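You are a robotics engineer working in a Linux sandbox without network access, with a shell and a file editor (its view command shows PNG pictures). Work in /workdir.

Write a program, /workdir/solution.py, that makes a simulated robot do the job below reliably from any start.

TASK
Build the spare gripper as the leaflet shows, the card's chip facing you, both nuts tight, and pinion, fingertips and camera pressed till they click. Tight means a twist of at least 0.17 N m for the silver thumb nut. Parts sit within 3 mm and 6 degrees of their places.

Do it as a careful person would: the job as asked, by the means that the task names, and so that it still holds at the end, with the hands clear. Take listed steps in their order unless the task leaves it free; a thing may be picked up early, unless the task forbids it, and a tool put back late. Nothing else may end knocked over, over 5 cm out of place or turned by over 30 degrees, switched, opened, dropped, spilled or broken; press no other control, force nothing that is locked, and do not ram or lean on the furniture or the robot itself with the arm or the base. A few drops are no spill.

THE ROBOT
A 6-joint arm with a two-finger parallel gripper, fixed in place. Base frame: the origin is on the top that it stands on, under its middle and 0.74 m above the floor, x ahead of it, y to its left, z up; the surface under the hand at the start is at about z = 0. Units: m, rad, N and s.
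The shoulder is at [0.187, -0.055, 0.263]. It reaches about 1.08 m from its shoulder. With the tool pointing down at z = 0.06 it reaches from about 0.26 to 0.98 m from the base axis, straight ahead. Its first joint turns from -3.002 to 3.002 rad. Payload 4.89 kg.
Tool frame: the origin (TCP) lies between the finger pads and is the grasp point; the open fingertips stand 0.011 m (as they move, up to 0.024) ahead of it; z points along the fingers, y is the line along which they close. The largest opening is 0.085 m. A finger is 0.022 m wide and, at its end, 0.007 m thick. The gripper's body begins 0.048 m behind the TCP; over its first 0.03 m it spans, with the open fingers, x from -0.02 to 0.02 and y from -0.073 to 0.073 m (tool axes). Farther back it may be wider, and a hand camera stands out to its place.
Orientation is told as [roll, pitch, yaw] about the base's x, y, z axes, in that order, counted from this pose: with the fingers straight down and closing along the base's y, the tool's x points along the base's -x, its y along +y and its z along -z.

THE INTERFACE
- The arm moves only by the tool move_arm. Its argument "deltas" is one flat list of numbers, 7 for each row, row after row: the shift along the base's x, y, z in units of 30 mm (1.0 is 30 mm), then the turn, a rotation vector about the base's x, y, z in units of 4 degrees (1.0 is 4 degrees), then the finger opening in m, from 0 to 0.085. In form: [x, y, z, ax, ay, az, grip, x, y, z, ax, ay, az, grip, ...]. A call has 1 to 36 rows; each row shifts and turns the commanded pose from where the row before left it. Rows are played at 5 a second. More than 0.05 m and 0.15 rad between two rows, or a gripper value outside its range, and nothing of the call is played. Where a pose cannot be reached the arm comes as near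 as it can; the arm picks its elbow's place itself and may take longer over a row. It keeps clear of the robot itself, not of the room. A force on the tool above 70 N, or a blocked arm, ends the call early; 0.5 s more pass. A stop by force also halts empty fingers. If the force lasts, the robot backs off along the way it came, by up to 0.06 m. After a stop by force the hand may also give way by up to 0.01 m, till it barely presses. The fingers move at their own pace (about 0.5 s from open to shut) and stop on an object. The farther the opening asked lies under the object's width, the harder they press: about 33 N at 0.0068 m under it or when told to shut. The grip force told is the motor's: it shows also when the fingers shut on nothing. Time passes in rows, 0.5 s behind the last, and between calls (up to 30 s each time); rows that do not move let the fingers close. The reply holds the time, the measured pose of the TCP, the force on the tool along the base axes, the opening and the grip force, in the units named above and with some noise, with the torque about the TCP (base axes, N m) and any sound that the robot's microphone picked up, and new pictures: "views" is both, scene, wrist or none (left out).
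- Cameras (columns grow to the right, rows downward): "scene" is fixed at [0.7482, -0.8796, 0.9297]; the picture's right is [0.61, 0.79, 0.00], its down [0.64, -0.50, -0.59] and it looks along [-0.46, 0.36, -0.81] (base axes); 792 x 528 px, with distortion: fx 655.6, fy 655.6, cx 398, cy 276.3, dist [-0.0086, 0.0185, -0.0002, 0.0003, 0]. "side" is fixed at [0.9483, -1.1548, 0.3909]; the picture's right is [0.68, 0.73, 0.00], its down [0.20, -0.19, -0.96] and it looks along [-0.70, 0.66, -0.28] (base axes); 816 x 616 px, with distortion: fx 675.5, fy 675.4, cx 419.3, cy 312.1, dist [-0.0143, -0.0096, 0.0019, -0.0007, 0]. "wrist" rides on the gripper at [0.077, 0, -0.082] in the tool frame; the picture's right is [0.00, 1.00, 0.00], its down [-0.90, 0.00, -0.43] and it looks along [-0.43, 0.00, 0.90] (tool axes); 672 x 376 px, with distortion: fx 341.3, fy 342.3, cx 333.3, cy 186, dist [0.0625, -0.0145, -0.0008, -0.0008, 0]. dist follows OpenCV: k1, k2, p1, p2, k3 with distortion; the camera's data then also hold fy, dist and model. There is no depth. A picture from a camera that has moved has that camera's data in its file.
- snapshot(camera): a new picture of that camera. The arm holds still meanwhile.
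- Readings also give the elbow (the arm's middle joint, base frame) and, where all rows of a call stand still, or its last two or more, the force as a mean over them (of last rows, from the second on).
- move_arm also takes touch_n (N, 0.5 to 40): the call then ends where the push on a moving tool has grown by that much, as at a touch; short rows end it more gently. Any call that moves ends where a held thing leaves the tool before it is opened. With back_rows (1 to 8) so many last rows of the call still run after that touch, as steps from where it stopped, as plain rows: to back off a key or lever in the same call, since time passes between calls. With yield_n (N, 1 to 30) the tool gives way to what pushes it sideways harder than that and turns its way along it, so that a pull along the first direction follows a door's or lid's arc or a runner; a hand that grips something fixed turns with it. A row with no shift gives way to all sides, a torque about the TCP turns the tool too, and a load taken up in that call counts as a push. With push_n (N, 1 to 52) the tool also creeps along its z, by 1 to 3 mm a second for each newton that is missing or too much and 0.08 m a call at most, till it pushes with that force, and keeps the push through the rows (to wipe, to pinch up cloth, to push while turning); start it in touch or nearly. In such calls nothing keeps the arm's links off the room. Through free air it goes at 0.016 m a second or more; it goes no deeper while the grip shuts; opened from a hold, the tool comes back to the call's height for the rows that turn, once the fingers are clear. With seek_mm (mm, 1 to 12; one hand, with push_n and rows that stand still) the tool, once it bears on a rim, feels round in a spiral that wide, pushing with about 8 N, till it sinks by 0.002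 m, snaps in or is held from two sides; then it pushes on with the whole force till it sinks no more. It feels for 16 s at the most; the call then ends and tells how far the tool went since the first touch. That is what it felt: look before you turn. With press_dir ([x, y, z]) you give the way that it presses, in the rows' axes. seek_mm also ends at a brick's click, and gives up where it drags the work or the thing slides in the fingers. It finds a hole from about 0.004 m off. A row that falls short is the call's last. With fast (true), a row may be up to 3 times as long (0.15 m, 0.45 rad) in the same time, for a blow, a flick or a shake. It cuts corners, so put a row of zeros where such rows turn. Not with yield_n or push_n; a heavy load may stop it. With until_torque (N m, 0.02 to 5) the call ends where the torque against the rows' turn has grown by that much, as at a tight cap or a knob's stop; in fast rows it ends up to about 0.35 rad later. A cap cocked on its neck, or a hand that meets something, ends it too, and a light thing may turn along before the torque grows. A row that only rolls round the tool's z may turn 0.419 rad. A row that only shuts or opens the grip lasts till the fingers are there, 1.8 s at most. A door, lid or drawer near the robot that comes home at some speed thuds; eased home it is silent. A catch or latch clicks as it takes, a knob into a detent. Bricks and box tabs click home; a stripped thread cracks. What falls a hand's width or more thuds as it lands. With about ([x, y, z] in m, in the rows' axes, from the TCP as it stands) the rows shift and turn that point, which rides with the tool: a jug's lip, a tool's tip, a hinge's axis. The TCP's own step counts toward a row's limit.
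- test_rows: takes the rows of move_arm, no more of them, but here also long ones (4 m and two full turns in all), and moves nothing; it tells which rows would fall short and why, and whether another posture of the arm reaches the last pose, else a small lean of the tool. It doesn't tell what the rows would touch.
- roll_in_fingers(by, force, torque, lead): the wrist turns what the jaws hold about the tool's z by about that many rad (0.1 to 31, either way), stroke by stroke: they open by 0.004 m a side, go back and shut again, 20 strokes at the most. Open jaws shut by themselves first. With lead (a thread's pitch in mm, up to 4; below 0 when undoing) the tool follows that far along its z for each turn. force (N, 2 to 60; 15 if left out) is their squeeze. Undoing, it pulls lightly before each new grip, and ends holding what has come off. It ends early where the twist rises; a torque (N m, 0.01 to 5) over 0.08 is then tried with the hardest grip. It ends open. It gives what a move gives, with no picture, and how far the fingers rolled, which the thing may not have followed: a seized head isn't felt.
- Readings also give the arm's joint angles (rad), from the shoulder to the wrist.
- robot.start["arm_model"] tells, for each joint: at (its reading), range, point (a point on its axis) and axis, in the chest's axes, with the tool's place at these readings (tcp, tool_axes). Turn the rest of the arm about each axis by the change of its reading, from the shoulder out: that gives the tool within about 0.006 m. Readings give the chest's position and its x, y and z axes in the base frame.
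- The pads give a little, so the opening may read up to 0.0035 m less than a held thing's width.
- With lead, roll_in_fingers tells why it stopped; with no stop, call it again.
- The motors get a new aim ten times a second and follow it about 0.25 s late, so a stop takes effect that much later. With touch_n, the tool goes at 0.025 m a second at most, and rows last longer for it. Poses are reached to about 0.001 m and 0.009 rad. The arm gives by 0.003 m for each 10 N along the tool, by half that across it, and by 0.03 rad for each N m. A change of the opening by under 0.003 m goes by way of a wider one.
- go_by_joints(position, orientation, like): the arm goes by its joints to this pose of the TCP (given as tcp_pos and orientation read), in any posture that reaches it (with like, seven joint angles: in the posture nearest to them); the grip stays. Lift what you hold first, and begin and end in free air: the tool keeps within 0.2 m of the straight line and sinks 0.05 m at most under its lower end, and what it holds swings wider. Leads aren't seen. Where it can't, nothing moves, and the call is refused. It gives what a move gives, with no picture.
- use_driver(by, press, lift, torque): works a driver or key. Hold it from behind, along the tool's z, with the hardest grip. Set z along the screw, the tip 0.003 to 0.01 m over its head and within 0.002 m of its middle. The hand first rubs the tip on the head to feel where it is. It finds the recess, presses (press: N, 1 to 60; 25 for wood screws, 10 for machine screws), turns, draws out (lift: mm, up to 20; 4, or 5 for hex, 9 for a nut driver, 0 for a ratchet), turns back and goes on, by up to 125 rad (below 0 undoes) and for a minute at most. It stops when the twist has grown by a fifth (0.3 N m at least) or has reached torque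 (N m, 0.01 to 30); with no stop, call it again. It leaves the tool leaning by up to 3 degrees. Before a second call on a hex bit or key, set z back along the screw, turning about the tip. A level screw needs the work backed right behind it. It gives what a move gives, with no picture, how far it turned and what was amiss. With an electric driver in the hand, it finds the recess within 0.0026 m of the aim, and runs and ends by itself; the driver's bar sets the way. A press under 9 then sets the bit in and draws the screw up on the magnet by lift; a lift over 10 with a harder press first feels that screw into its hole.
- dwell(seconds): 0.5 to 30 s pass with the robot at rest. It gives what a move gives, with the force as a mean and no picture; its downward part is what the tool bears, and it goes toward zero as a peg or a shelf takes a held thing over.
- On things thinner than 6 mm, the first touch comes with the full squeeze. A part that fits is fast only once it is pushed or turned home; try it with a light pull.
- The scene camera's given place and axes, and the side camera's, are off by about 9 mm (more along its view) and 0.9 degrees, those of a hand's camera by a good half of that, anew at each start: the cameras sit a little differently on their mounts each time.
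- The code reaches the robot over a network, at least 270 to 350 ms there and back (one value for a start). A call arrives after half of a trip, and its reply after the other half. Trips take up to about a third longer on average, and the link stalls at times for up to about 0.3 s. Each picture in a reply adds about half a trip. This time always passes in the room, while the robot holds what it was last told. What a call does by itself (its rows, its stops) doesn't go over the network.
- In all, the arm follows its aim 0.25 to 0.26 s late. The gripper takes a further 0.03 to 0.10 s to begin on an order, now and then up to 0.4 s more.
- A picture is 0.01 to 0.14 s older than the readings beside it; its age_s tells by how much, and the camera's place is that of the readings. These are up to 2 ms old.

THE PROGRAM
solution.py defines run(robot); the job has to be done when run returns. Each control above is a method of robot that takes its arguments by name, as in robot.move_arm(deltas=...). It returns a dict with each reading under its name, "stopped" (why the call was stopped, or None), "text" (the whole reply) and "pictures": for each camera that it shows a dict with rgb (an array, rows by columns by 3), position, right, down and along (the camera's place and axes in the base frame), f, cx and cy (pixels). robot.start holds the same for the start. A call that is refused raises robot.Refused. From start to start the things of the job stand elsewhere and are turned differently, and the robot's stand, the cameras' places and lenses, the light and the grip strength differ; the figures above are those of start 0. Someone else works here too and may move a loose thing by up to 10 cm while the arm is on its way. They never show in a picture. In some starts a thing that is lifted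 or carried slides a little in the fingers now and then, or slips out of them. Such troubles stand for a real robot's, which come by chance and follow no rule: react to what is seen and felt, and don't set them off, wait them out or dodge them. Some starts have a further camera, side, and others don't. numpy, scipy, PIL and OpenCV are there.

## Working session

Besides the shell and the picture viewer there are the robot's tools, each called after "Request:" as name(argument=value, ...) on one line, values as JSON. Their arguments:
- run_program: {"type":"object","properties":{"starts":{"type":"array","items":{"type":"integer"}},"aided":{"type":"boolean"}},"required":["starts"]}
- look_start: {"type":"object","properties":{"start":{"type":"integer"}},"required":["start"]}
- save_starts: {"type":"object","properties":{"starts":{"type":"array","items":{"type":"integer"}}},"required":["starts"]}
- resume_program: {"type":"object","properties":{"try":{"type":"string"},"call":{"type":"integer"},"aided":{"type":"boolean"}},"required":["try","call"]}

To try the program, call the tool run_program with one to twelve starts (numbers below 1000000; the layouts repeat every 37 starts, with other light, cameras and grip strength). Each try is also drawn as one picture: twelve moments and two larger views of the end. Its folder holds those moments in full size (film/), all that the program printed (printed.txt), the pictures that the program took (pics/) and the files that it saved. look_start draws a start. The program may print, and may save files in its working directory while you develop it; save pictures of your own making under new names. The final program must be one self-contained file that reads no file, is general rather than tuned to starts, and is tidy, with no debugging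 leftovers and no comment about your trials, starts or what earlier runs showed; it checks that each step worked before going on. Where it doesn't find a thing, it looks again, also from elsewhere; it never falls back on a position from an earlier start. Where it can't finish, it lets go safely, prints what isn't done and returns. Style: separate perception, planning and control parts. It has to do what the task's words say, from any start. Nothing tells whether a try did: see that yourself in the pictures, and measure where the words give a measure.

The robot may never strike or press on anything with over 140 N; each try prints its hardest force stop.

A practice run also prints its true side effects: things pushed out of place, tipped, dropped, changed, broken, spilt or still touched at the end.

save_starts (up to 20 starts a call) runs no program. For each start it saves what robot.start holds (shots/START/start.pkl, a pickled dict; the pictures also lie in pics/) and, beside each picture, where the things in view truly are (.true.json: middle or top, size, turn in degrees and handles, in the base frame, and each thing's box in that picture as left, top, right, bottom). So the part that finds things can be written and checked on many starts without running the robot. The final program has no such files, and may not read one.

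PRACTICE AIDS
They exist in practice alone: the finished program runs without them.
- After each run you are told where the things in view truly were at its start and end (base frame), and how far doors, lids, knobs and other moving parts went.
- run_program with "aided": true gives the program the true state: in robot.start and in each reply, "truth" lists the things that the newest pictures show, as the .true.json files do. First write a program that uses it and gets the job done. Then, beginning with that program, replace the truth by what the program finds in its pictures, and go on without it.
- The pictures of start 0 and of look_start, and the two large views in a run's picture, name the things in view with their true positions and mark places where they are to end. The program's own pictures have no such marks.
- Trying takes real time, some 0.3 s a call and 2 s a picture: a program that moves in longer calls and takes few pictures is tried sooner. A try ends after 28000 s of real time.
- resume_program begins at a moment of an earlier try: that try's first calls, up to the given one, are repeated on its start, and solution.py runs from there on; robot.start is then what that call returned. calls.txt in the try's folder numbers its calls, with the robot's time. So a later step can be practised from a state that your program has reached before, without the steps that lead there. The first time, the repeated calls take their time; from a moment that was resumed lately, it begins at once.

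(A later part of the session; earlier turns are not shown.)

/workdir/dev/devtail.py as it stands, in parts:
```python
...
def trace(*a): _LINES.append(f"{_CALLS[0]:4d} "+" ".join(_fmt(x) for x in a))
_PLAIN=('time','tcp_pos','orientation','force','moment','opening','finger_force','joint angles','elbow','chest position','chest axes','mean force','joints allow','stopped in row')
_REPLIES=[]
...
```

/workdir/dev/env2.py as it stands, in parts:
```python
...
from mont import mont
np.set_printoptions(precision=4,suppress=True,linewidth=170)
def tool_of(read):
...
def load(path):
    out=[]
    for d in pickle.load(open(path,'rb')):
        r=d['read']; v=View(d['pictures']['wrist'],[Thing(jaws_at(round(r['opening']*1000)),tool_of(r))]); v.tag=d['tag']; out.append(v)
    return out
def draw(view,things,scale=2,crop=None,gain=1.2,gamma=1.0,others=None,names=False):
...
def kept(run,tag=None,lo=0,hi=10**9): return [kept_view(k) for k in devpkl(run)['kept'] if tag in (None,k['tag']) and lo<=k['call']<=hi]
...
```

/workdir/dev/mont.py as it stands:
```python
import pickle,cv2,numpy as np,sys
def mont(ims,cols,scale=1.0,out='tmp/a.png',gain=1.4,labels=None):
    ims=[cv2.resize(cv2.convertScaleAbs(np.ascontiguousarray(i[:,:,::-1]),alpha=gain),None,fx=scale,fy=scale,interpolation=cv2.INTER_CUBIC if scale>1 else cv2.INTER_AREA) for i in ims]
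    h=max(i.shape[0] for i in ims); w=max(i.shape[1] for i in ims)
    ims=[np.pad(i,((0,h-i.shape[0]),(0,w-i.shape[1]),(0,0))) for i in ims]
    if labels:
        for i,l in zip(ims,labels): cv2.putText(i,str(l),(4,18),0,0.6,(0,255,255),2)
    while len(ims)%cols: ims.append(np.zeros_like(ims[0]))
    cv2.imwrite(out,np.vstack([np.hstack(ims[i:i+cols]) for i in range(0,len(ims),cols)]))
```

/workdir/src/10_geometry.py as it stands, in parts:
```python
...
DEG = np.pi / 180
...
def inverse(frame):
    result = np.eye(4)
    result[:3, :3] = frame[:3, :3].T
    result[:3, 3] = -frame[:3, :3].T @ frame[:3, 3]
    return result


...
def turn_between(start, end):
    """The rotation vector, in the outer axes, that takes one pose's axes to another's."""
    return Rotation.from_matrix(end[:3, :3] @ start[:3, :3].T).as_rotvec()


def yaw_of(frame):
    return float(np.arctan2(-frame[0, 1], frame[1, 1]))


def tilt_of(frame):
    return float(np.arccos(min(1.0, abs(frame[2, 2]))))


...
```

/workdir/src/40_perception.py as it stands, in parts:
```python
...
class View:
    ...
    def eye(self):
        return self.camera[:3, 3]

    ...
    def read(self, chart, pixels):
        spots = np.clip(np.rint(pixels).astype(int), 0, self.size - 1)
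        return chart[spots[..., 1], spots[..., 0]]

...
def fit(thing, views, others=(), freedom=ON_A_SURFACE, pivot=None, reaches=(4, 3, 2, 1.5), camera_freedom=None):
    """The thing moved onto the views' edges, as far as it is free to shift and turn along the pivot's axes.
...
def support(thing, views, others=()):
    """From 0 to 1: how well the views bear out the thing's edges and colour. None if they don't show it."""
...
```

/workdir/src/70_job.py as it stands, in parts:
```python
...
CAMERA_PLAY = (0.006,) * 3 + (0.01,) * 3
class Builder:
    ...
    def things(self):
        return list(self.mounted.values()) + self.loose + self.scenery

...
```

```bash
cd /workdir; ls -d runs/015*; ls runs/015_start1 2>/dev/null; free -m; (dmesg 2>/dev/null | tail -3); cat /sys/fs/cgroup/memory.events /sys/fs/cgroup/memory.peak /sys/fs/cgroup/memory.max 2>/dev/null; for s in 5 6 9 10; do echo "== $s"; grep -E "survey|MOVED|TROUBLE|real time|others \[\[|>" runs/015_start$s/trace.txt | grep -vE "heard: snap$|fingers rolled|since the first touch" | cut -c1-260; done
```

```text
runs/015_start1
runs/015_start10
runs/015_start2
runs/015_start4
runs/015_start5
runs/015_start6
runs/015_start8
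runs/015_start9
pics
printed.txt
solution.py
               total        used        free      shared  buff/cache   available
Mem:            3987         367        3477          13         375        3619
Swap:              0           0           0
== 5
  29 survey [[cove 0.93] [hold 0.74] [fing 0.81] [fing 0.81] [moto 0.83] [pini 0.69] [spac 0.94] [spac 0.93] [end  0.96] [end  0.94] [came 0.71] [fing 0.84] [fing 0.80] [rack 0.83] [rack 0.81] [thum 0.82] [thum 0.77] [roll 0.82] [roll 0.82] [leaf 0.50]]
  31   others [[spac 0.00]]
  59 TROUBLE pinion dropped in lift [0.42 -0.70 0.14]
  63   others [[spac 0.21] [rack 0.00]]
 105   others [[rack 0.00]]
 164   others [[fing 0.07] [fing 0.00]]
 244   others [[hold 0.00]]
 270   others [[rack 0.34] [fing 0.00]]
 291 TROUBLE bracket no grip [0.27 -0.46 0.18]
 293 TROUBLE card no grip [0.27 -0.46 0.23]
 298   others [[hous 0.26] [brac 0.19] [card 0.00]]
 326 TROUBLE right finger no grip [0.27 -0.55 0.20]
 330   others [[hous 0.11] [rack 0.38] [brac 0.34] [fing 0.00] [hold 0.00]]
 350   others [[rack 0.18] [fing 0.00]]
 369 TROUBLE camera no grip [0.27 -0.44 0.21]
 371 real time 1739.71 cpu 172.92
== 6
  29 survey [[cove 0.86] [hold 0.66] [card 0.41] [brac 0.85] [fing 0.72] [fing 0.70] [moto 0.68] [pini 0.79] [spac 0.91] [spac 0.90] [end  0.96] [end  0.83] [came 0.66] [fing 0.78] [fing 0.73] [rack 0.71] [rack 0.70] [thum 0.78] [thum 0.70] [roll 0.77] [roll 0
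 286   others [[roll 0.46]]
 316   others [[roll 0.42] [cove 0.00] [hold 0.00] [card 0.00] [fing 0.27]]
 342   others [[end  0.25] [rack 0.35] [cove 0.14] [hold 0.00]]
 367   others [[card 0.00]]
 386   others [[rack 0.44] [rack 0.41] [cove 0.00] [card 0.47]]
 404   others [[rack 0.29]]
 443   others [[hold 0.25]]
 468 real time 1943.75 cpu 184.37
== 9
  29 survey [[cove 0.76] [hold 0.66] [brac 0.69] [fing 0.70] [fing 0.67] [moto 0.66] [pini 0.80] [spac 0.91] [spac 0.84] [end  0.91] [end  0.88] [came 0.62] [fing 0.77] [fing 0.70] [rack 0.72] [rack 0.68] [thum 0.69] [thum 0.66] [roll 0.86] [roll 0.73] [leaf 0
 169   others [[brac 0.18] [came 0.02]]
 191   others [[cove 0.00] [rack 0.49]]
 304   others [[fing 0.33]]
 326 TROUBLE card no grip [0.33 -0.49 0.18]
 330   others [[fing 0.40]]
 351   others [[cove 0.23] [card 0.00]]
 372   others [[card 0.00]]
 390   others [[rack 0.45]]
 416      > out of reach, approached as far as the arm can: row 1 (row 1: the arm would meet the robot's body; short by 0.004 m and 0.0 rad)
 417      > out of reach, approached as far as the arm can: row 1 (row 1: the arm would meet the robot's body; short by 0.004 m and 0.0 rad)
 418      > out of reach, approached as far as the arm can: row 1 (row 1: the arm would meet the robot's body; short by 0.004 m and 0.0 rad)
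 419      > out of reach, approached as far as the arm can: row 1 (row 1: the arm would meet the robot's body; short by 0.004 m and 0.0 rad)
 439 real time 1925.79 cpu 180.14
== 10
  29 survey [[cove 0.63] [hold 0.62] [brac 0.56] [fing 0.56] [pini 0.58] [spac 0.56] [spac 0.53] [end  0.75] [end  0.66] [came 0.55] [fing 0.64] [fing 0.59] [rack 0.54] [thum 0.58] [thum 0.57] [roll 0.58] [roll 0.57] [leaf 0.59]]
  29 TROUBLE motor no grip [0.27 -0.29 0.23]
  33   others [[roll 0.24]]
 115   others [[cove 0.05]]
 196 TROUBLE back rack no grip [0.27 -0.56 0.16]
 223   MOVED [[-154.4 97.8 -0.00]]
 230      > stops so far: 1, the hardest at 78 N stopped in row 1: the force on the tool passed its limit at 78 N (the readings are from after the stop); the commanded pose is now the measured one
 231      > stops so far: 1, the hardest at 78 N
 232      > stops so far: 1, the hardest at 78 N
 233      > stops so far: 2, the hardest at 78 N stopped in row 1: the force on the tool passed its limit at 70 N (the readings are from after the stop); the commanded pose is now the measured one
 234      > the upper arm leant on something, up to 35 N hardest press of base, trunk or arm so far: 35 N stops so far: 3, the hardest at 78 N stopped in row 13: the arm was blocked (upper arm on something outside); the commanded pose is now the measured one
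 234 TROUBLE left nut dropped in lift [0.25 0.23 0.16]
 235      > hardest press of base, trunk or arm so far: 35 N stops so far: 3, the hardest at 78 N
 236      > the upper arm leant on something, up to 94 N hardest press of base, trunk or arm so far: 91 N stops so far: 4, the hardest at 78 N stopped in row 7: the arm was blocked (upper arm on something outside); the commanded pose is now the measured one
 238      > hardest press of base, trunk or arm so far: 91 N stops so far: 4, the hardest at 78 N
 239      > hardest press of base, trunk or arm so far: 91 N stops so far: 4, the hardest at 78 N
 240      > hardest press of base, trunk or arm so far: 91 N stops so far: 4, the hardest at 78 N
 241      > hardest press of base, trunk or arm so far: 91 N stops so far: 4, the hardest at 78 N
 242      > hardest press of base, trunk or arm so far: 91 N stops so far: 4, the hardest at 78 N
 243      > hardest press of base, trunk or arm so far: 91 N stops so far: 4, the hardest at 78 N
 244      > hardest press of base, trunk or arm so far: 91 N stops so far: 4, the hardest at 78 N
 245      > hardest press of base, trunk or arm so far: 91 N stops so far: 4, the hardest at 78 N
 246      > hardest press of base, trunk or arm so far: 91 N stops so far: 4, the hardest at 78 N
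 247      > hardest press of base, trunk or arm so far: 91 N stops so far: 4, the hardest at 78 N
 248      > hardest press of base, trunk or arm so far: 91 N stops so far: 4, the hardest at 78 N
 249      > hardest press of base, trunk or arm so far: 91 N stops so far: 4, the hardest at 78 N
 250      > hardest press of base, trunk or arm so far: 91 N stops so far: 4, the hardest at 78 N
 251      > hardest press of base, trunk or arm so far: 91 N stops so far: 4, the hardest at 78 N
 252      > hardest press of base, trunk or arm so far: 91 N stops so far: 4, the hardest at 78 N
 253      > hardest press of base, trunk or arm so far: 91 N stops so far: 4, the hardest at 78 N
 254      > hardest press of base, trunk or arm so far: 91 N stops so far: 4, the hardest at 78 N
 255      > hardest press of base, trunk or arm so far: 91 N stops so far: 4, the hardest at 78 N
 256      > hardest press of base, trunk or arm so far: 91 N stops so far: 4, the hardest at 78 N
 257      > hardest press of base, trunk or arm so far: 91 N stops so far: 4, the hardest at 78 N
 261      > hardest press of base, trunk or arm so far: 91 N stops so far: 4, the hardest at 78 N
 262      > hardest press of base, trunk or arm so far: 91 N stops so far: 4, the hardest at 78 N
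 263      > hardest press of base, trunk or arm so far: 91 N stops so far: 4, the hardest at 78 N
 265      > hardest press of base, trunk or arm so far: 91 N stops so far: 4, the hardest at 78 N
 265   others [[fing 0.47]]
 266      > hardest press of base, trunk or arm so far: 91 N stops so far: 4, the hardest at 78 N
 267      > hardest press of base, trunk or arm so far: 91 N stops so far: 4, the hardest at 78 N
 268      > hardest press of base, trunk or arm so far: 91 N stops so far: 4, the hardest at 78 N
 269      > hardest press of base, trunk or arm so far: 91 N stops so far: 4, the hardest at 78 N
 270      > hardest press of base, trunk or arm so far: 91 N stops so far: 4, the hardest at 78 N
 271      > hardest press of base, trunk or arm so far: 91 N stops so far: 4, the hardest at 78 N
 272      > hardest press of base, trunk or arm so far: 91 N stops so far: 4, the hardest at 78 N
 273      > hardest press of base, trunk or arm so far: 91 N stops so far: 4, the hardest at 78 N
 274      > hardest press of base, trunk or arm so far: 91 N stops so far: 4, the hardest at 78 N
 275      > hardest press of base, trunk or arm so far: 91 N stops so far: 4, the hardest at 78 N
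 276      > hardest press of base, trunk or arm so far: 91 N stops so far: 4, the hardest at 78 N
 277      > hardest press of base, trunk or arm so far: 91 N stops so far: 4, the hardest at 78 N
 278      > hardest press of base, trunk or arm so far: 91 N stops so far: 4, the hardest at 78 N
 279      > hardest press of base, trunk or arm so far: 91 N stops so far: 4, the hardest at 78 N
 280      > hardest press of base, trunk or arm so far: 91 N stops so far: 4, the hardest at 78 N
 281      > hardest press of base, trunk or arm so far: 91 N stops so far: 4, the hardest at 78 N
 282      > hardest press of base, trunk or arm so far: 91 N stops so far: 4, the hardest at 78 N
 283      > hardest press of base, trunk or arm so far: 91 N stops so far: 4, the hardest at 78 N
 284      > hardest press of base, trunk or arm so far: 91 N stops so far: 4, the hardest at 78 N
 285      > hardest press of base, trunk or arm so far: 91 N stops so far: 4, the hardest at 78 N
 286      > hardest press of base, trunk or arm so far: 91 N stops so far: 4, the hardest at 78 N
 287      > hardest press of base, trunk or arm so far: 91 N stops so far: 4, the hardest at 78 N
 287 TROUBLE card no grip [0.33 -0.49 0.18]
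 288      > hardest press of base, trunk or arm so far: 91 N stops so far: 4, the hardest at 78 N
 289      > hardest press of base, trunk or arm so far: 91 N stops so far: 4, the hardest at 78 N
 291      > hardest press of base, trunk or arm so far: 91 N stops so far: 4, the hardest at 78 N
 291   others [[hold 0.00]]
 292      > hardest press of base, trunk or arm so far: 91 N stops so far: 4, the hardest at 78 N
 293      > hardest press of base, trunk or arm so far: 91 N stops so far: 4, the hardest at 78 N
 294      > hardest press of base, trunk or arm so far: 91 N stops so far: 4, the hardest at 78 N
 295      > hardest press of base, trunk or arm so far: 91 N stops so far: 4, the hardest at 78 N
 296      > hardest press of base, trunk or arm so far: 91 N stops so far: 4, the hardest at 78 N
 297      > hardest press of base, trunk or arm so far: 91 N stops so far: 4, the hardest at 78 N
 298      > hardest press of base, trunk or arm so far: 91 N stops so far: 4, the hardest at 78 N
 299      > hardest press of base, trunk or arm so far: 91 N stops so far: 4, the hardest at 78 N
 300      > hardest press of base, trunk or arm so far: 91 N stops so far: 4, the hardest at 78 N
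 301      > hardest press of base, trunk or arm so far: 91 N stops so far: 4, the hardest at 78 N
 302      > hardest press of base, trunk or arm so far: 91 N stops so far: 4, the hardest at 78 N
 303      > hardest press of base, trunk or arm so far: 91 N stops so far: 4, the hardest at 78 N
 304      > hardest press of base, trunk or arm so far: 91 N stops so far: 4, the hardest at 78 N
 305      > hardest press of base, trunk or arm so far: 91 N stops so far: 4, the hardest at 78 N
 306      > hardest press of base, trunk or arm so far: 91 N stops so far: 4, the hardest at 78 N
 307      > hardest press of base, trunk or arm so far: 91 N stops so far: 4, the hardest at 78 N
 308      > hardest press of base, trunk or arm so far: 91 N stops so far: 4, the hardest at 78 N
 309      > hardest press of base, trunk or arm so far: 91 N stops so far: 4, the hardest at 78 N
 310      > hardest press of base, trunk or arm so far: 91 N stops so far: 4, the hardest at 78 N
 310 TROUBLE right finger no grip [0.27 -0.55 0.20]
 311      > hardest press of base, trunk or arm so far: 91 N stops so far: 4, the hardest at 78 N
 312      > hardest press of base, trunk or arm so far: 91 N stops so far: 4, the hardest at 78 N
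 314      > hardest press of base, trunk or arm so far: 91 N stops so far: 4, the hardest at 78 N
 315      > hardest press of base, trunk or arm so far: 91 N stops so far: 4, the hardest at 78 N
 316      > hardest press of base, trunk or arm so far: 91 N stops so far: 4, the hardest at 78 N
 317      > hardest press of base, trunk or arm so far: 91 N stops so far: 4, the hardest at 78 N
 318      > hardest press of base, trunk or arm so far: 91 N stops so far: 4, the hardest at 78 N
 319      > hardest press of base, trunk or arm so far: 91 N stops so far: 4, the hardest at 78 N
 320      > hardest press of base, trunk or arm so far: 91 N stops so far: 4, the hardest at 78 N
 321      > hardest press of base, trunk or arm so far: 91 N stops so far: 4, the hardest at 78 N
 322      > hardest press of base, trunk or arm so far: 91 N stops so far: 4, the hardest at 78 N
 323      > hardest press of base, trunk or arm so far: 91 N stops so far: 4, the hardest at 78 N
 324      > hardest press of base, trunk or arm so far: 91 N stops so far: 4, the hardest at 78 N
 325      > hardest press of base, trunk or arm so far: 91 N stops so far: 4, the hardest at 78 N
 326      > heard: snap hardest press of base, trunk or arm so far: 91 N stops so far: 4, the hardest at 78 N
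 327      > hardest press of base, trunk or arm so far: 91 N stops so far: 4, the hardest at 78 N
 328      > hardest press of base, trunk or arm so far: 91 N stops so far: 4, the hardest at 78 N
 329      > hardest press of base, trunk or arm so far: 91 N stops so far: 4, the hardest at 78 N
 330      > hardest press of base, trunk or arm so far: 91 N stops so far: 4, the hardest at 78 N
 331      > hardest press of base, trunk or arm so far: 91 N stops so far: 4, the hardest at 78 N
 332      > hardest press of base, trunk or arm so far: 91 N stops so far: 4, the hardest at 78 N
 332 TROUBLE right fingertip no grip [0.27 -0.54 0.23]
 333      > hardest press of base, trunk or arm so far: 91 N stops so far: 4, the hardest at 78 N
 334      > hardest press of base, trunk or arm so far: 91 N stops so far: 4, the hardest at 78 N
 336      > hardest press of base, trunk or arm so far: 91 N stops so far: 4, the hardest at 78 N
 337      > hardest press of base, trunk or arm so far: 91 N stops so far: 4, the hardest at 78 N
 338      > hardest press of base, trunk or arm so far: 91 N stops so far: 4, the hardest at 78 N
 339      > hardest press of base, trunk or arm so far: 91 N stops so far: 4, the hardest at 78 N
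 340      > hardest press of base, trunk or arm so far: 91 N stops so far: 4, the hardest at 78 N
 341      > hardest press of base, trunk or arm so far: 91 N stops so far: 4, the hardest at 78 N
 342      > hardest press of base, trunk or arm so far: 91 N stops so far: 4, the hardest at 78 N
 343      > hardest press of base, trunk or arm so far: 91 N stops so far: 4, the hardest at 78 N
 344      > hardest press of base, trunk or arm so far: 91 N stops so far: 4, the hardest at 78 N
 345      > hardest press of base, trunk or arm so far: 91 N stops so far: 4, the hardest at 78 N
 346      > hardest press of base, trunk or arm so far: 91 N stops so far: 4, the hardest at 78 N
 347      > heard: snap hardest press of base, trunk or arm so far: 91 N stops so far: 4, the hardest at 78 N
 348      > hardest press of base, trunk or arm so far: 91 N stops so far: 4, the hardest at 78 N
 349      > hardest press of base, trunk or arm so far: 91 N stops so far: 4, the hardest at 78 N
 350      > hardest press of base, trunk or arm so far: 91 N stops so far: 4, the hardest at 78 N
 351      > hardest press of base, trunk or arm so far: 91 N stops so far: 4, the hardest at 78 N
 352      > hardest press of base, trunk or arm so far: 91 N stops so far: 4, the hardest at 78 N
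 353      > hardest press of base, trunk or arm so far: 91 N stops so far: 4, the hardest at 78 N
 353 real time 1635.75 cpu 180.06
```

```bash
cd /workdir && sed -i "s/'stopped in row')/'stopped in row','hardest press','stops so far')/" dev/devtail.py; for s in 1 2 4 8; do echo $s $(ls runs/015_start$s/pics | tail -1) $(wc -c < runs/015_start$s/printed.txt) $(stat -c %y runs/015_start$s/pics | cut -c12-19); done; for s in 5 6 9 10; do stat -c %y runs/015_start$s/pics runs/015_start$s/solution.py| cut -c12-19; done; grep -A12 "pinion pick" runs/015_start5/trace.txt | cut -c1-160;  grep -E "hold" runs/015_start{5,6,9,10}/trace.txt | grep -v others | grep -v survey | tr -d '[]' | awk '{ if ($4>2.2||$4<-2.2||$6>2.2||$6<-2.2||$8>80||$8<-80) print }' | cut -c10-120 | head -20
```

```text
1 182_wrist.png 28 20:48:15
2 178_wrist.png 0 20:48:17
4 181_wrist.png 0 20:48:18
8 153_wrist.png 50 20:48:15
21:09:50
20:40:48
21:13:19
20:40:52
21:12:27
20:40:19
21:08:11
20:40:52
  53 pinion pick yaw -74.90 merit 1.00 put yaw -74.95 0.95
  54   seen [-0.38 1.1 -0.00] 0.68
  54   others []
  57   near [-0.97 0.63 0.00] 0.00 tool [0.65 0.06 0.42]
  58   closed 0.00 [0.00 -0.02 -0.01]
  59   hold [-0.00 -0.00 0.00] [0.00 0.00 0.00] None None 0.00
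  59 TROUBLE pinion dropped in lift [0.42 -0.70 0.14]
  62 left spacer pick yaw -74.98 merit 1.00 put yaw -74.95 0.33
  63   seen [-0.08 0.09 -0.00] 0.92
  63   others [[spac 0.21] [rack 0.00]]
  66   near [-0.25 0.20 0.00] 0.87 tool [0.48 -0.02 -0.19]
  67   closed 13.60 [0.01 0.01 0.02]
  68   hold [-1.6 -0.06 1.2] [-0.16 64.4 0.00] 0.69 0.84 13.60
start5/trace.txt:  69   hold 2.0 0.25 -4.1 -0.14 26.3 0.04 0.60 0.75 13.60
start5/trace.txt:  95   hold -2.3 -0.19 1.3 0.14 60.9 0.30 0.60 0.81 13.50
start5/trace.txt:  97   hold -2.5 0.28 1.4 -0.04 69.4 -0.31 0.53 0.80 13.50
start5/trace.txt: 214   hold -2.3 -0.17 1.9 -2.0 37.6 -3.1 0.14 0.76 12.20
start6/trace.txt:  57   hold -0.64 0.71 0.33 -0.01 113.7 -0.00 0.37 0.51 23.70
start6/trace.txt:  99   hold -2.2 0.19 2.3 -0.10 63.7 0.01 0.65 0.73 13.90
start6/trace.txt: 201   hold 0.40 0.64 2.3 -2.2 -183.5 6.1 0.19 0.93 12.00
start6/trace.txt: 202   hold 0.61 0.29 1.9 -3.0 -179.6 6.4 0.30 0.92 12.00
start6/trace.txt: 208   hold 3.7 -0.78 -7.2 3.5 41.1 -14.5 0.24 0.56 12.00
start6/trace.txt: 378   hold 3.4 0.68 -4.2 -2.7 -31.1 -3.0 0.52 0.66 19.80
start9/trace.txt:  99   hold -2.3 -0.24 2.2 0.33 63.0 0.37 0.75 0.81 13.50
start9/trace.txt: 175   hold -2.2 0.04 2.3 -0.01 66.1 -0.01 0.79 0.85 13.50
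start9/trace.txt: 423   hold -0.76 -0.51 2.6 0.26 36.8 -5.0 0.35 0.75 24.00
start9/trace.txt: 429   hold -1.2 -0.46 3.2 0.71 55.8 -4.6 0.30 0.73 24.00
start10/trace.txt:  39   hold 2.6 0.36 -3.7 -0.02 153.2 0.07 0.33 0.58 23.30
start10/trace.txt:  40   hold 1.2 0.39 -2.1 -0.02 139.9 0.04 0.36 0.60 23.30
start10/trace.txt:  83   hold -2.8 0.53 0.74 -0.04 59.0 -0.38 0.23 0.84 13.90
start10/trace.txt:  88   hold -2.8 0.58 1.1 -0.12 57.4 -0.44 0.27 0.84 13.90
start10/trace.txt: 281   hold 2.6 0.33 -4.3 -2.4 -8.2 0.52 0.60 0.84 7.90
```

```bash
cd /workdir && cat runs/015_start{1,8}/printed.txt; cat > tmp/v1.py <<'EOF'
exec(open('dev/env2.py').read())
ims=[]
for run in ('015_start10','015_start5'):
    vs=kept(run,'survey')
    print(run,[round(v.grain,2) for v in vs])
    ims+=[draw(v,v.things,scale=1,gain=1.3) for v in (vs[3],vs[-1])]
cv2.imwrite('tmp/a.png',np.vstack([np.hstack(ims[:2]),np.hstack(ims[2:])])[...,::-1])
EOF
export OMP_NUM_THREADS=1 OPENBLAS_NUM_THREADS=1; timeout 500 python3 tmp/v1.py; grep housing runs/015_start*/trace.txt | cut -c1-150
```

```text
left spacer dropped in lift
motor no grip
pinion no grip
front roller no grip
015_start10 [0.7, 0.77, 0.98, 0.8, 0.8, 0.83, 0.7]
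015_start5 [0.7, 0.74, 0.86, 0.74, 0.73, 0.75, 0.7]
runs/015_start10/trace.txt:  12 housing [270.8 -490.2 -0.00] -9.34 [0.81 0.80 0.76 0.77 0.79 0.79]
runs/015_start5/trace.txt:  12 housing [270.4 -490.2 0.00] 0.93 [0.77 0.82 0.77 0.79 0.79 0.79]
runs/015_start6/trace.txt:  12 housing [270.4 -490.3 0.00] -3.38 [0.79 0.79 0.74 0.79 0.77 0.78]
runs/015_start9/trace.txt:  12 housing [269.8 -489.8 -0.00] -5.13 [0.84 0.80 0.78 0.80 0.80 0.81]
```

View /workdir/tmp/a.png

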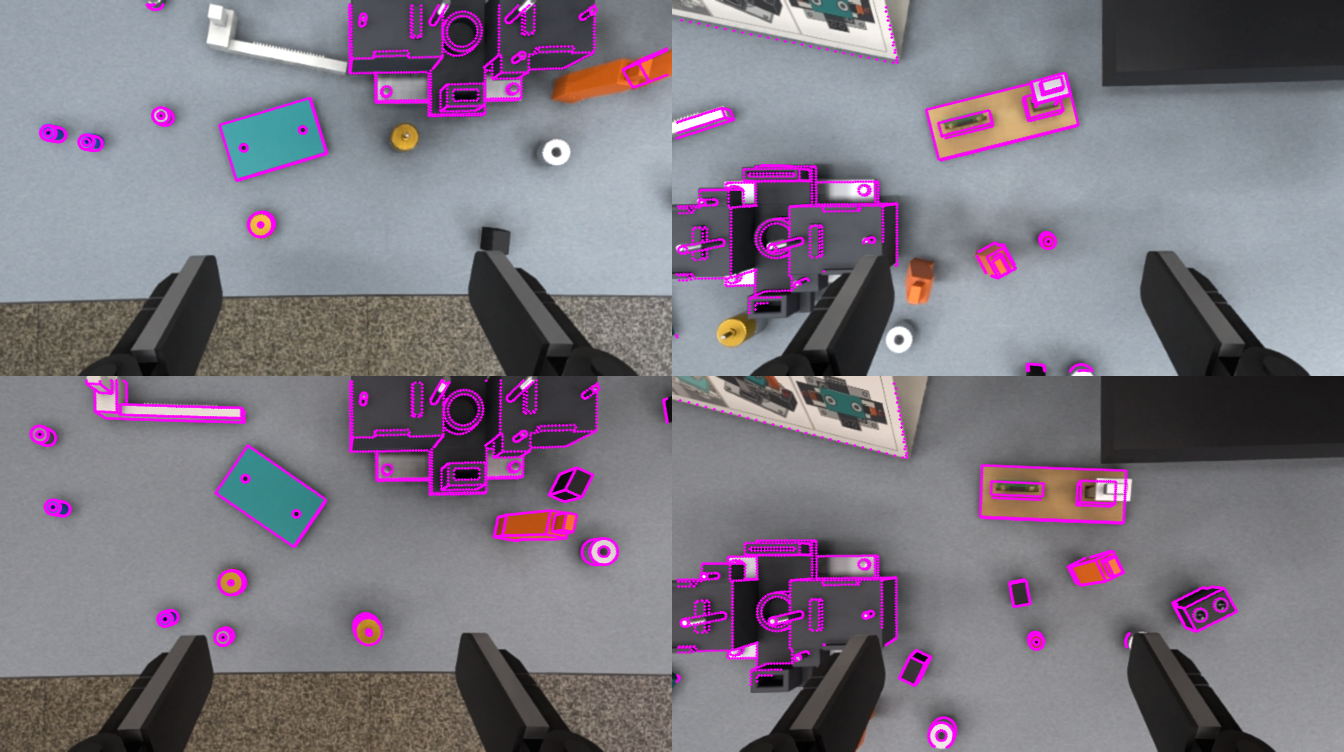

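```bash
cd /workdir && cat > tmp/c1.py <<'EOF'
exec(open('dev/env2.py').read())
for run in ('013_start0','015_start5','015_start6','015_start9','015_start10'):
    hv=kept(run,'housing'); sv=kept(run,'survey'); h=hv[0].things[0]; things=sv[0].things[1:]
    c0=inverse(hv[0].told)@hv[0].camera
    s0=np.mean([support(fit(t,sv,things,reaches=(3,2)),sv,things) or 0 for t in things])
    t0=time.time()
    views=hv+sv
    h=fit(h,views,things,camera_freedom=CAMERA_PLAY,reaches=(6,4,3,2,1.5,1.5))
    c=inverse(hv[0].told)@hv[0].camera
    s1=np.mean([support(fit(t,sv,things,reaches=(3,2)),sv,things) or 0 for t in things])
    print(run,h.frame[:2,3]*1000,round(yaw_of(h.frame)*1000,1),'corr',c0[:3,3]*1000,turn_between(np.eye(4),c0)*1000,'->',c[:3,3]*1000,turn_between(np.eye(4),c)*1000,round(s0,2),round(s1,2),[round(support(h,[v],things) or 0,2) for v in views],round(time.time()-t0,1))
EOF
export OMP_NUM_THREADS=1 OPENBLAS_NUM_THREADS=1; sed -i 's/precision=4/precision=1/' dev/env2.py; timeout 500 python3 tmp/c1.py
```

```text
013_start0 [ 270.2 -490.1] 0.7 corr [ 1.3 -1.1  5.1] [ 9.  -5.3  2.5] -> [ 1.4 -1.2  5.1] [ 8.5 -5.6  3.6] 0.75 0.67 [0.82, 0.8, 0.77, 0.79, 0.78, 0.77, 0.78, 0.71, 0, 0.76, 0.79, 0.69, 0.79] 5.6
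015_start5 [ 270.4 -490.2] 0.6 corr [ 1.4 -1.7 -2. ] [ 0.2 -9.7 11. ] -> [ 1.5 -1.7 -2. ] [  0.3 -10.2  11.3] 0.77 0.76 [0.77, 0.82, 0.77, 0.8, 0.79, 0.79, 0.79, 0.72, 0, 0.75, 0.78, 0.77, 0.79] 4.9
015_start6 [ 270.4 -490.3] 0.3 corr [1.4 1.  6.4] [0.6 2.  6.6] -> [1.2 1.4 6.4] [2.3 2.9 3.1] 0.7 0.63 [0.79, 0.79, 0.74, 0.79, 0.78, 0.77, 0.78, 0.77, 0, 0.75, 0.79, 0.59, 0.77] 5.3
015_start9 [ 269.8 -489.9] 0.5 corr [  1.6  -2.7 -11.2] [ 0.   0.4 11.5] -> [  0.9  -2.5 -11.3] [0.8 3.3 6.4] 0.68 0.66 [0.84, 0.8, 0.79, 0.79, 0.8, 0.81, 0.79, 0.8, 0.7, 0.77, 0.79, 0.75, 0.8] 5.4
015_start10 [ 270.9 -490.2] 0.5 corr [-3.2  0.7 -0.5] [ 5.1 -2.  26.1] -> [-4.1  0.8 -0.6] [ 5.4  2.4 17.1] 0.53 0.62 [0.81, 0.79, 0.76, 0.77, 0.8, 0.8, 0.78, 0.77, 0.53, 0.76, 0.79, 0.69, 0.78] 4.2
```

```bash
cd /workdir && cat > tmp/c2.py <<'EOF'
exec(open('dev/env2.py').read())
for run in ('013_start0','015_start10'):
    hv=kept(run,'housing'); sv=kept(run,'survey'); h=hv[0].things[0]; things=sv[0].things[1:]
    views=hv+sv
    h=fit(h,views,things,camera_freedom=CAMERA_PLAY,reaches=(6,4,3,2,1.5,1.5))
    print(run,[ (round(yaw_of(v.riders[0].frame)/DEG),round(tilt_of(v.riders[0].frame)/DEG),v.picture_age if 0 else '') for v in sv])
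    for t in [h]+things[:12]:
        t=fit(t,sv,things,reaches=(4,3,2))
        row=[]
        for i,v in enumerate(sv):
            m=support(t,[v],things)
            if m is not None:
                u=fit(t,[v],things,reaches=(4,3,2)); row.append(f"{i}:{(u.middle-t.middle)[:2]*1000} {m:.2f}>{support(u,[v],things) or 0:.2f}")
        print(t.kind.name[:6],*row)
EOF
export OMP_NUM_THREADS=1 OPENBLAS_NUM_THREADS=1; timeout 500 python3 tmp/c2.py | cut -c1-200; python3 -c "
import pickle
d=pickle.load(open('/workdir/runs/015_start10/dev.pkl','rb'))
for k in d['kept'][:8]: print({a:b for a,b in k['picture'].items() if a in('age_s','position','along')})"
```

```text
013_start0 [(0, 25, ''), (0, 25, ''), (0, 0, ''), (0, 25, ''), (0, 26, ''), (0, 26, ''), (0, 26, '')]
housin 0:[ 0.  -0.2] 0.78>0.79 1:[0.1 0.5] 0.70>0.76 3:[-0.1 -0.1] 0.77>0.76 4:[0.1 0. ] 0.79>0.80 5:[ 1.3 -0. ] 0.69>0.71 6:[-0.   0.1] 0.79>0.79
cover 0:[-0.3 -0.2] 0.00>0.98 1:[-0.   0.3] 0.88>0.00 2:[-0.1 -0.6] 0.77>0.96 3:[ 0. -0.] 0.94>0.94 4:[0.3 0.1] 0.00>0.98
holder 0:[-0.   0.1] 0.00>0.00 6:[-0.1 -0. ] 0.76>0.76
card 0:[ 0.2 -0.4] 0.42>0.40 6:[-1.1 -2.1] 0.00>0.00
bracke 0:[0.1 0.2] 0.67>0.73 6:[-0.  -0.1] 0.77>0.76
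finger 6:[0. 0.] 0.88>0.88
finger 0:[-0.3 -0.3] 0.85>0.88 3:[-1.2  2.7] 0.02>0.00 4:[0. 0.] 0.86>0.85 5:[ 0.4 -0.1] 0.82>0.95 6:[-0.   0.1] 0.00>0.80
motor 2:[-0.2 -0.1] 0.87>0.88 3:[ 0.5 -0.7] 0.00>0.00 4:[0.1 0.3] 0.00>0.80
pinion 2:[ 0.4 -0.6] 0.75>0.00 3:[-0.2  0.3] 0.79>0.82
spacer 2:[ 0. -0.] 0.94>0.94
spacer 2:[-0.1 -0.2] 0.96>0.97 3:[0.1 0.3] 0.00>0.92
end st 4:[-0.2  0.1] 0.96>0.00 5:[ 0.2 -0.1] 0.96>0.39 6:[-0.  0.] 0.00>0.00
end st 4:[-0.1  0.2] 0.92>0.00 5:[ 0.2 -0.1] 0.27>0.17
015_start10 [(0, 25, ''), (0, 26, ''), (0, 0, ''), (0, 26, ''), (0, 26, ''), (0, 26, ''), (0, 26, '')]
housin 0:[ 0.1 -0.1] 0.78>0.79 1:[0.1 0.1] 0.77>0.78 2:[1.3 0.7] 0.52>0.71 3:[-0.1 -0.1] 0.76>0.77 4:[-0.1  0.1] 0.79>0.80 5:[ 0.7 -0.2] 0.69>0.70 6:[0.  0.2] 0.78>0.78
cover 0:[-0.  -0.1] 0.96>0.96 1:[ 0.2 -0.3] 0.94>0.98 2:[-0.4  0.2] 0.90>0.98 3:[ 0.2 -0.2] 0.09>0.10 4:[0.2 0.2] 0.00>0.97
holder 0:[0.1 0.1] 0.00>0.00 6:[ 0.  -0.2] 0.00>0.00
bracke 0:[-0.   0.1] 0.77>0.76 6:[0.2 0.1] 0.72>0.75
finger 3:[ 0.  -0.6] 0.38>0.42 4:[-0.1  0.1] 0.81>0.83 5:[ 0.1 -0. ] 0.28>0.32 6:[-0.1  0.3] 0.81>0.84
pinion 2:[ 0.1 -0.6] 0.20>0.23 3:[ 0.1 -0.5] 0.66>0.63 4:[-0.  1.] 0.62>0.74
spacer 1:[ 0.1 -0.3] 0.65>0.56 2:[-0.2  0.2] 0.21>0.33 3:[0.2 0.2] 0.92>0.95
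spacer 1:[ 0.1 -0.2] 0.95>0.98 2:[-0.2  0.3] 0.91>0.96 3:[0.1 0.1] 0.95>0.95
end st 4:[-0.   0.3] 0.93>0.96 5:[ 0.1 -0.4] 0.90>0.97
end st 4:[-0.2  0.3] 0.84>0.76 5:[ 0.1 -0.2] 0.96>0.99 6:[0.2 0.3] 0.91>0.95
camera 4:[ 0.4 -0.3] 0.63>0.63 5:[ 0.6 -0.2] 0.57>0.57
finger 4:[-0.   0.2] 0.91>0.94 5:[-0.  -0.2] 0.86>0.88
finger 0:[-0.  -0.9] 0.46>0.56 1:[-0.8  2. ] 0.33>0.65 6:[2.3 1.8] 0.24>0.22
{'position': array([ 0.3664, -0.4968,  0.4604]), 'along': array([ 6.e-04,  1.e-04, -1.e+00]), 'age_s': 0.028}
{'position': array([ 0.1798, -0.4887,  0.2485]), 'along': array([ 0.4271, -0.0016, -0.9042]), 'age_s': 0.042}
{'position': array([ 0.227 , -0.4048,  0.2485]), 'along': array([ 0.2146, -0.3751, -0.9018]), 'age_s': 0.044}
{'position': array([ 0.3191, -0.4098,  0.2487]), 'along': array([-0.2144, -0.3757, -0.9016]), 'age_s': 0.037}
{'position': array([ 0.3644, -0.4904,  0.2494]), 'along': array([-0.4327,  0.0017, -0.9016]), 'age_s': 0.049}
{'position': array([ 0.3171, -0.5707,  0.2494]), 'along': array([-0.2157,  0.3706, -0.9034]), 'age_s': 0.036}
{'position': array([ 0.1026, -0.5189,  0.5   ]), 'along': array([ 8.e-04,  4.e-03, -1.e+00]), 'age_s': 0.039}
{'position': array([ 0.1919, -0.7686,  0.3405]), 'along': array([-0.0011, -0.0022, -1.    ]), 'age_s': 0.031}
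```

```bash
cd /workdir && cat > dev/steps.py <<'EOF'
import sys,re
for run in sys.argv[1:]:
    print('==',run); row=''
    for l in open(f'/workdir/runs/{run}/trace.txt'):
        m=re.match(r'\s*\d+ (\S.*) pick yaw (\S+) .*put yaw (\S+)',l)
        if m: print(row) if row else 0; row=f"{m[1][:14]:14s} {float(m[3]):4.0f}"
        m=re.match(r'\s*\d+\s+(touch|push|seek|twist) \[(\S+) (\S+) (\S+)\] \[.*?\] \[(.*?)\]',l)
        if m and (m[1]!='twist' or 'rose' in l): row+=f" {m[1][0]}{float(m[4]):.1f}"+('*' if 'snap' in m[5] else '')
        m=re.match(r'\s*\d+\s+placed (\[.*?\]) (\[.*?\]) (\S+) (.*)',l)
        if m: row+=f" {m[1]} {m[3]} {m[4] if m[4]!='[]' else ''}"
    print(row)
EOF
python3 dev/steps.py 015_start6 015_start9; grep -A12 "front rack pick" runs/015_start6/trace.txt | cut -c1-140
```

```text
== 015_start6
motor           -75 t-0.1 p-0.2 [0.13 -0.48 -0.54] 0.62 
pinion          -75 t0.2* p0.1* [0.84 0.09 -0.02] 0.58 [snap]
left spacer     -75 t-0.3 p-0.3 [0.36 1.0 -0.13] 0.81 
right spacer    -75 t0.1 p0.1 [0.21 -0.33 0.37] 0.83 
back roller     -45 t-0.2 p-0.2 [-0.18 0.09 -0.09] 0.80 
front roller    -45 t0.0 p0.0 [0.36 0.75 0.32] 0.81 
left end stop   -75 t-0.8 p-1.4 [0.80 -0.19 -0.59] 0.93 
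right end stop  -75 t9.8 p0.1 [0.21 0.41 0.16] 0.93 
front rack      180 t13.1 p10.1 s2.9 [0.60 -1.8 1.2] 0.90 
back rack        -0 t3.5 p0.2 [-0.46 -0.30 0.74] 0.85 
cover           -90 t9.2 p-0.1 [0.75 -0.34 -0.04] 0.94 
left nut        -75 t6.1 p6.1 t0.1 [-0.59 0.78 1.8] 0.73 
right nut       -75 t6.1 p6.1 t-0.1 [-0.55 0.96 1.8] 0.78 
bracket         -90 t0.1 p0.1 [0.12 0.07 0.06] 0.81 
card            -90 t19.4 p10.9 s4.3 [0.21 -0.04 0.03] 0.62 
left finger     -90 t13.5 p12.8 s-1.6 [-0.13 -0.53 0.40] 0.76 
right finger    180 t-1.0 p-1.1 [0.89 -0.05 -0.70] 0.88 
left fingertip    0 t9.7 p-1.9* [-0.08 -1.6 -2.8] 0.87 [snap]
right fingerti  -91 t-0.7* p-0.9* [-0.63 -1.8 -1.5] 0.88 [snap]
camera          -90 t1.0 p-0.3* [0.30 -0.57 -1.7] 0.77 [snap]
== 015_start9
motor           -75 t-0.1 p-0.2 [-0.44 -0.19 -0.22] 0.66 
pinion          -75 t-0.4* p-0.4* [-0.81 0.33 -0.15] 0.64 [snap]
left spacer     -75 t11.4 p0.6 [-0.37 0.43 0.01] 0.83 
right spacer    -90 t-0.0 p-0.0 [0.05 0.71 0.56] 0.87 
back roller     -45 t0.0 p0.0 [0.12 0.22 -0.06] 0.82 
front roller    -45 t2.3 p-0.0 [0.02 0.66 -0.22] 0.81 
left end stop   -75 t-0.0 p-0.0 [0.20 0.10 -0.56] 0.92 
right end stop  -75 t9.2 p-0.0 [-0.39 0.18 -0.59] 0.91 
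front rack       -0 t0.1 p0.0 [0.53 0.09 -0.23] 0.79 
back rack        -0 t-0.2 p-0.3 [-0.70 -0.27 0.05] 0.88 
cover           -90 t0.1 p0.0 [0.61 -0.25 0.33] 0.92 
left nut        -75 t11.0 p6.9 t0.7 [1.3 0.65 2.9] 0.76 
right nut       -75 t6.0 p6.0 t-0.5 [-0.33 0.66 0.94] 0.78 
bracket         -90 t16.6 p2.0 s-1.4 [0.15 0.26 0.21] 0.88 
left finger     -90 t0.2 p-0.0 [-0.49 1.6 0.96] 0.71 
right finger    180 t-0.4 p-0.5 [0.25 1.4 0.12] 0.86 
left fingertip  -91 t0.2 p-1.0* [0.56 -0.20 -1.4] 0.89 [snap]
right fingerti  -91 t10.7 p2.1 s-1.0* [0.31 -0.89 -1.0] 0.92 [snap]
camera          -90 t3.1* p2.9* s2.2* [-0.11 -1.3 -0.94] 0.88 [snap]
 194 front rack pick yaw -155.26 merit 0.98 put yaw 179.81 0.78
 195   seen [0.63 0.35 -0.00] 0.88
 195   others []
 199   near [0.04 -0.34 -0.00] 0.86 tool [0.15 0.53 -0.10]
 200   closed 12.00 [-0.01 -0.31 0.00]
 201   hold [0.40 0.64 2.3] [-2.2 -183.5 6.1] 0.19 0.93 12.00
 202   hold [0.61 0.29 1.9] [-3.0 -179.6 6.4] 0.30 0.92 12.00
 207   lined up [0.16 0.50 14.2]
 208   hold [3.7 -0.78 -7.2] [3.5 41.1 -14.5] 0.24 0.56 12.00
 209   touch [0.16 0.53 13.1] [-0.50 0.30 0.60] []
 210   push [0.44 0.34 10.1] [0.14 -1.6 5.0] []
 211      > the tool went since the first touch: [0.0012, -0.0015, -0.0056] stopped in row 5: it sank and bears again, or is held from two s
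 211   seek [1.7 -1.8 2.9] [-0.28 -0.14 7.8] [] stopped in row 5: it sank and bears again, or is held from two sides; the commanded pose is 
```

```bash
cd /workdir && cat > tmp/v2.py <<'EOF'
exec(open('dev/env2.py').read())
ims=[]; seen=set()
vs=kept('015_start6','hold')
last={}
for v in vs: last[v.things[0].kind.name]=v
for v in list(last.values())+[v for v in vs if v.call in(57,202,208)]:
    im=draw(v,v.things,scale=1.5,gain=1.2,gamma=0.8)[225:,354:654].copy(); cv2.putText(im,f"{v.things[0].kind.name} {v.call}",(3,15),0,0.5,(255,255,0),1); ims.append(im)
while len(ims)%6: ims.append(ims[0]*0)
cv2.imwrite('tmp/a.png',np.vstack([np.hstack(ims[i:i+6]) for i in range(0,len(ims),6)])[...,::-1])
EOF
export OMP_NUM_THREADS=1 OPENBLAS_NUM_THREADS=1; timeout 500 python3 tmp/v2.py
```

```text
(no output)
```

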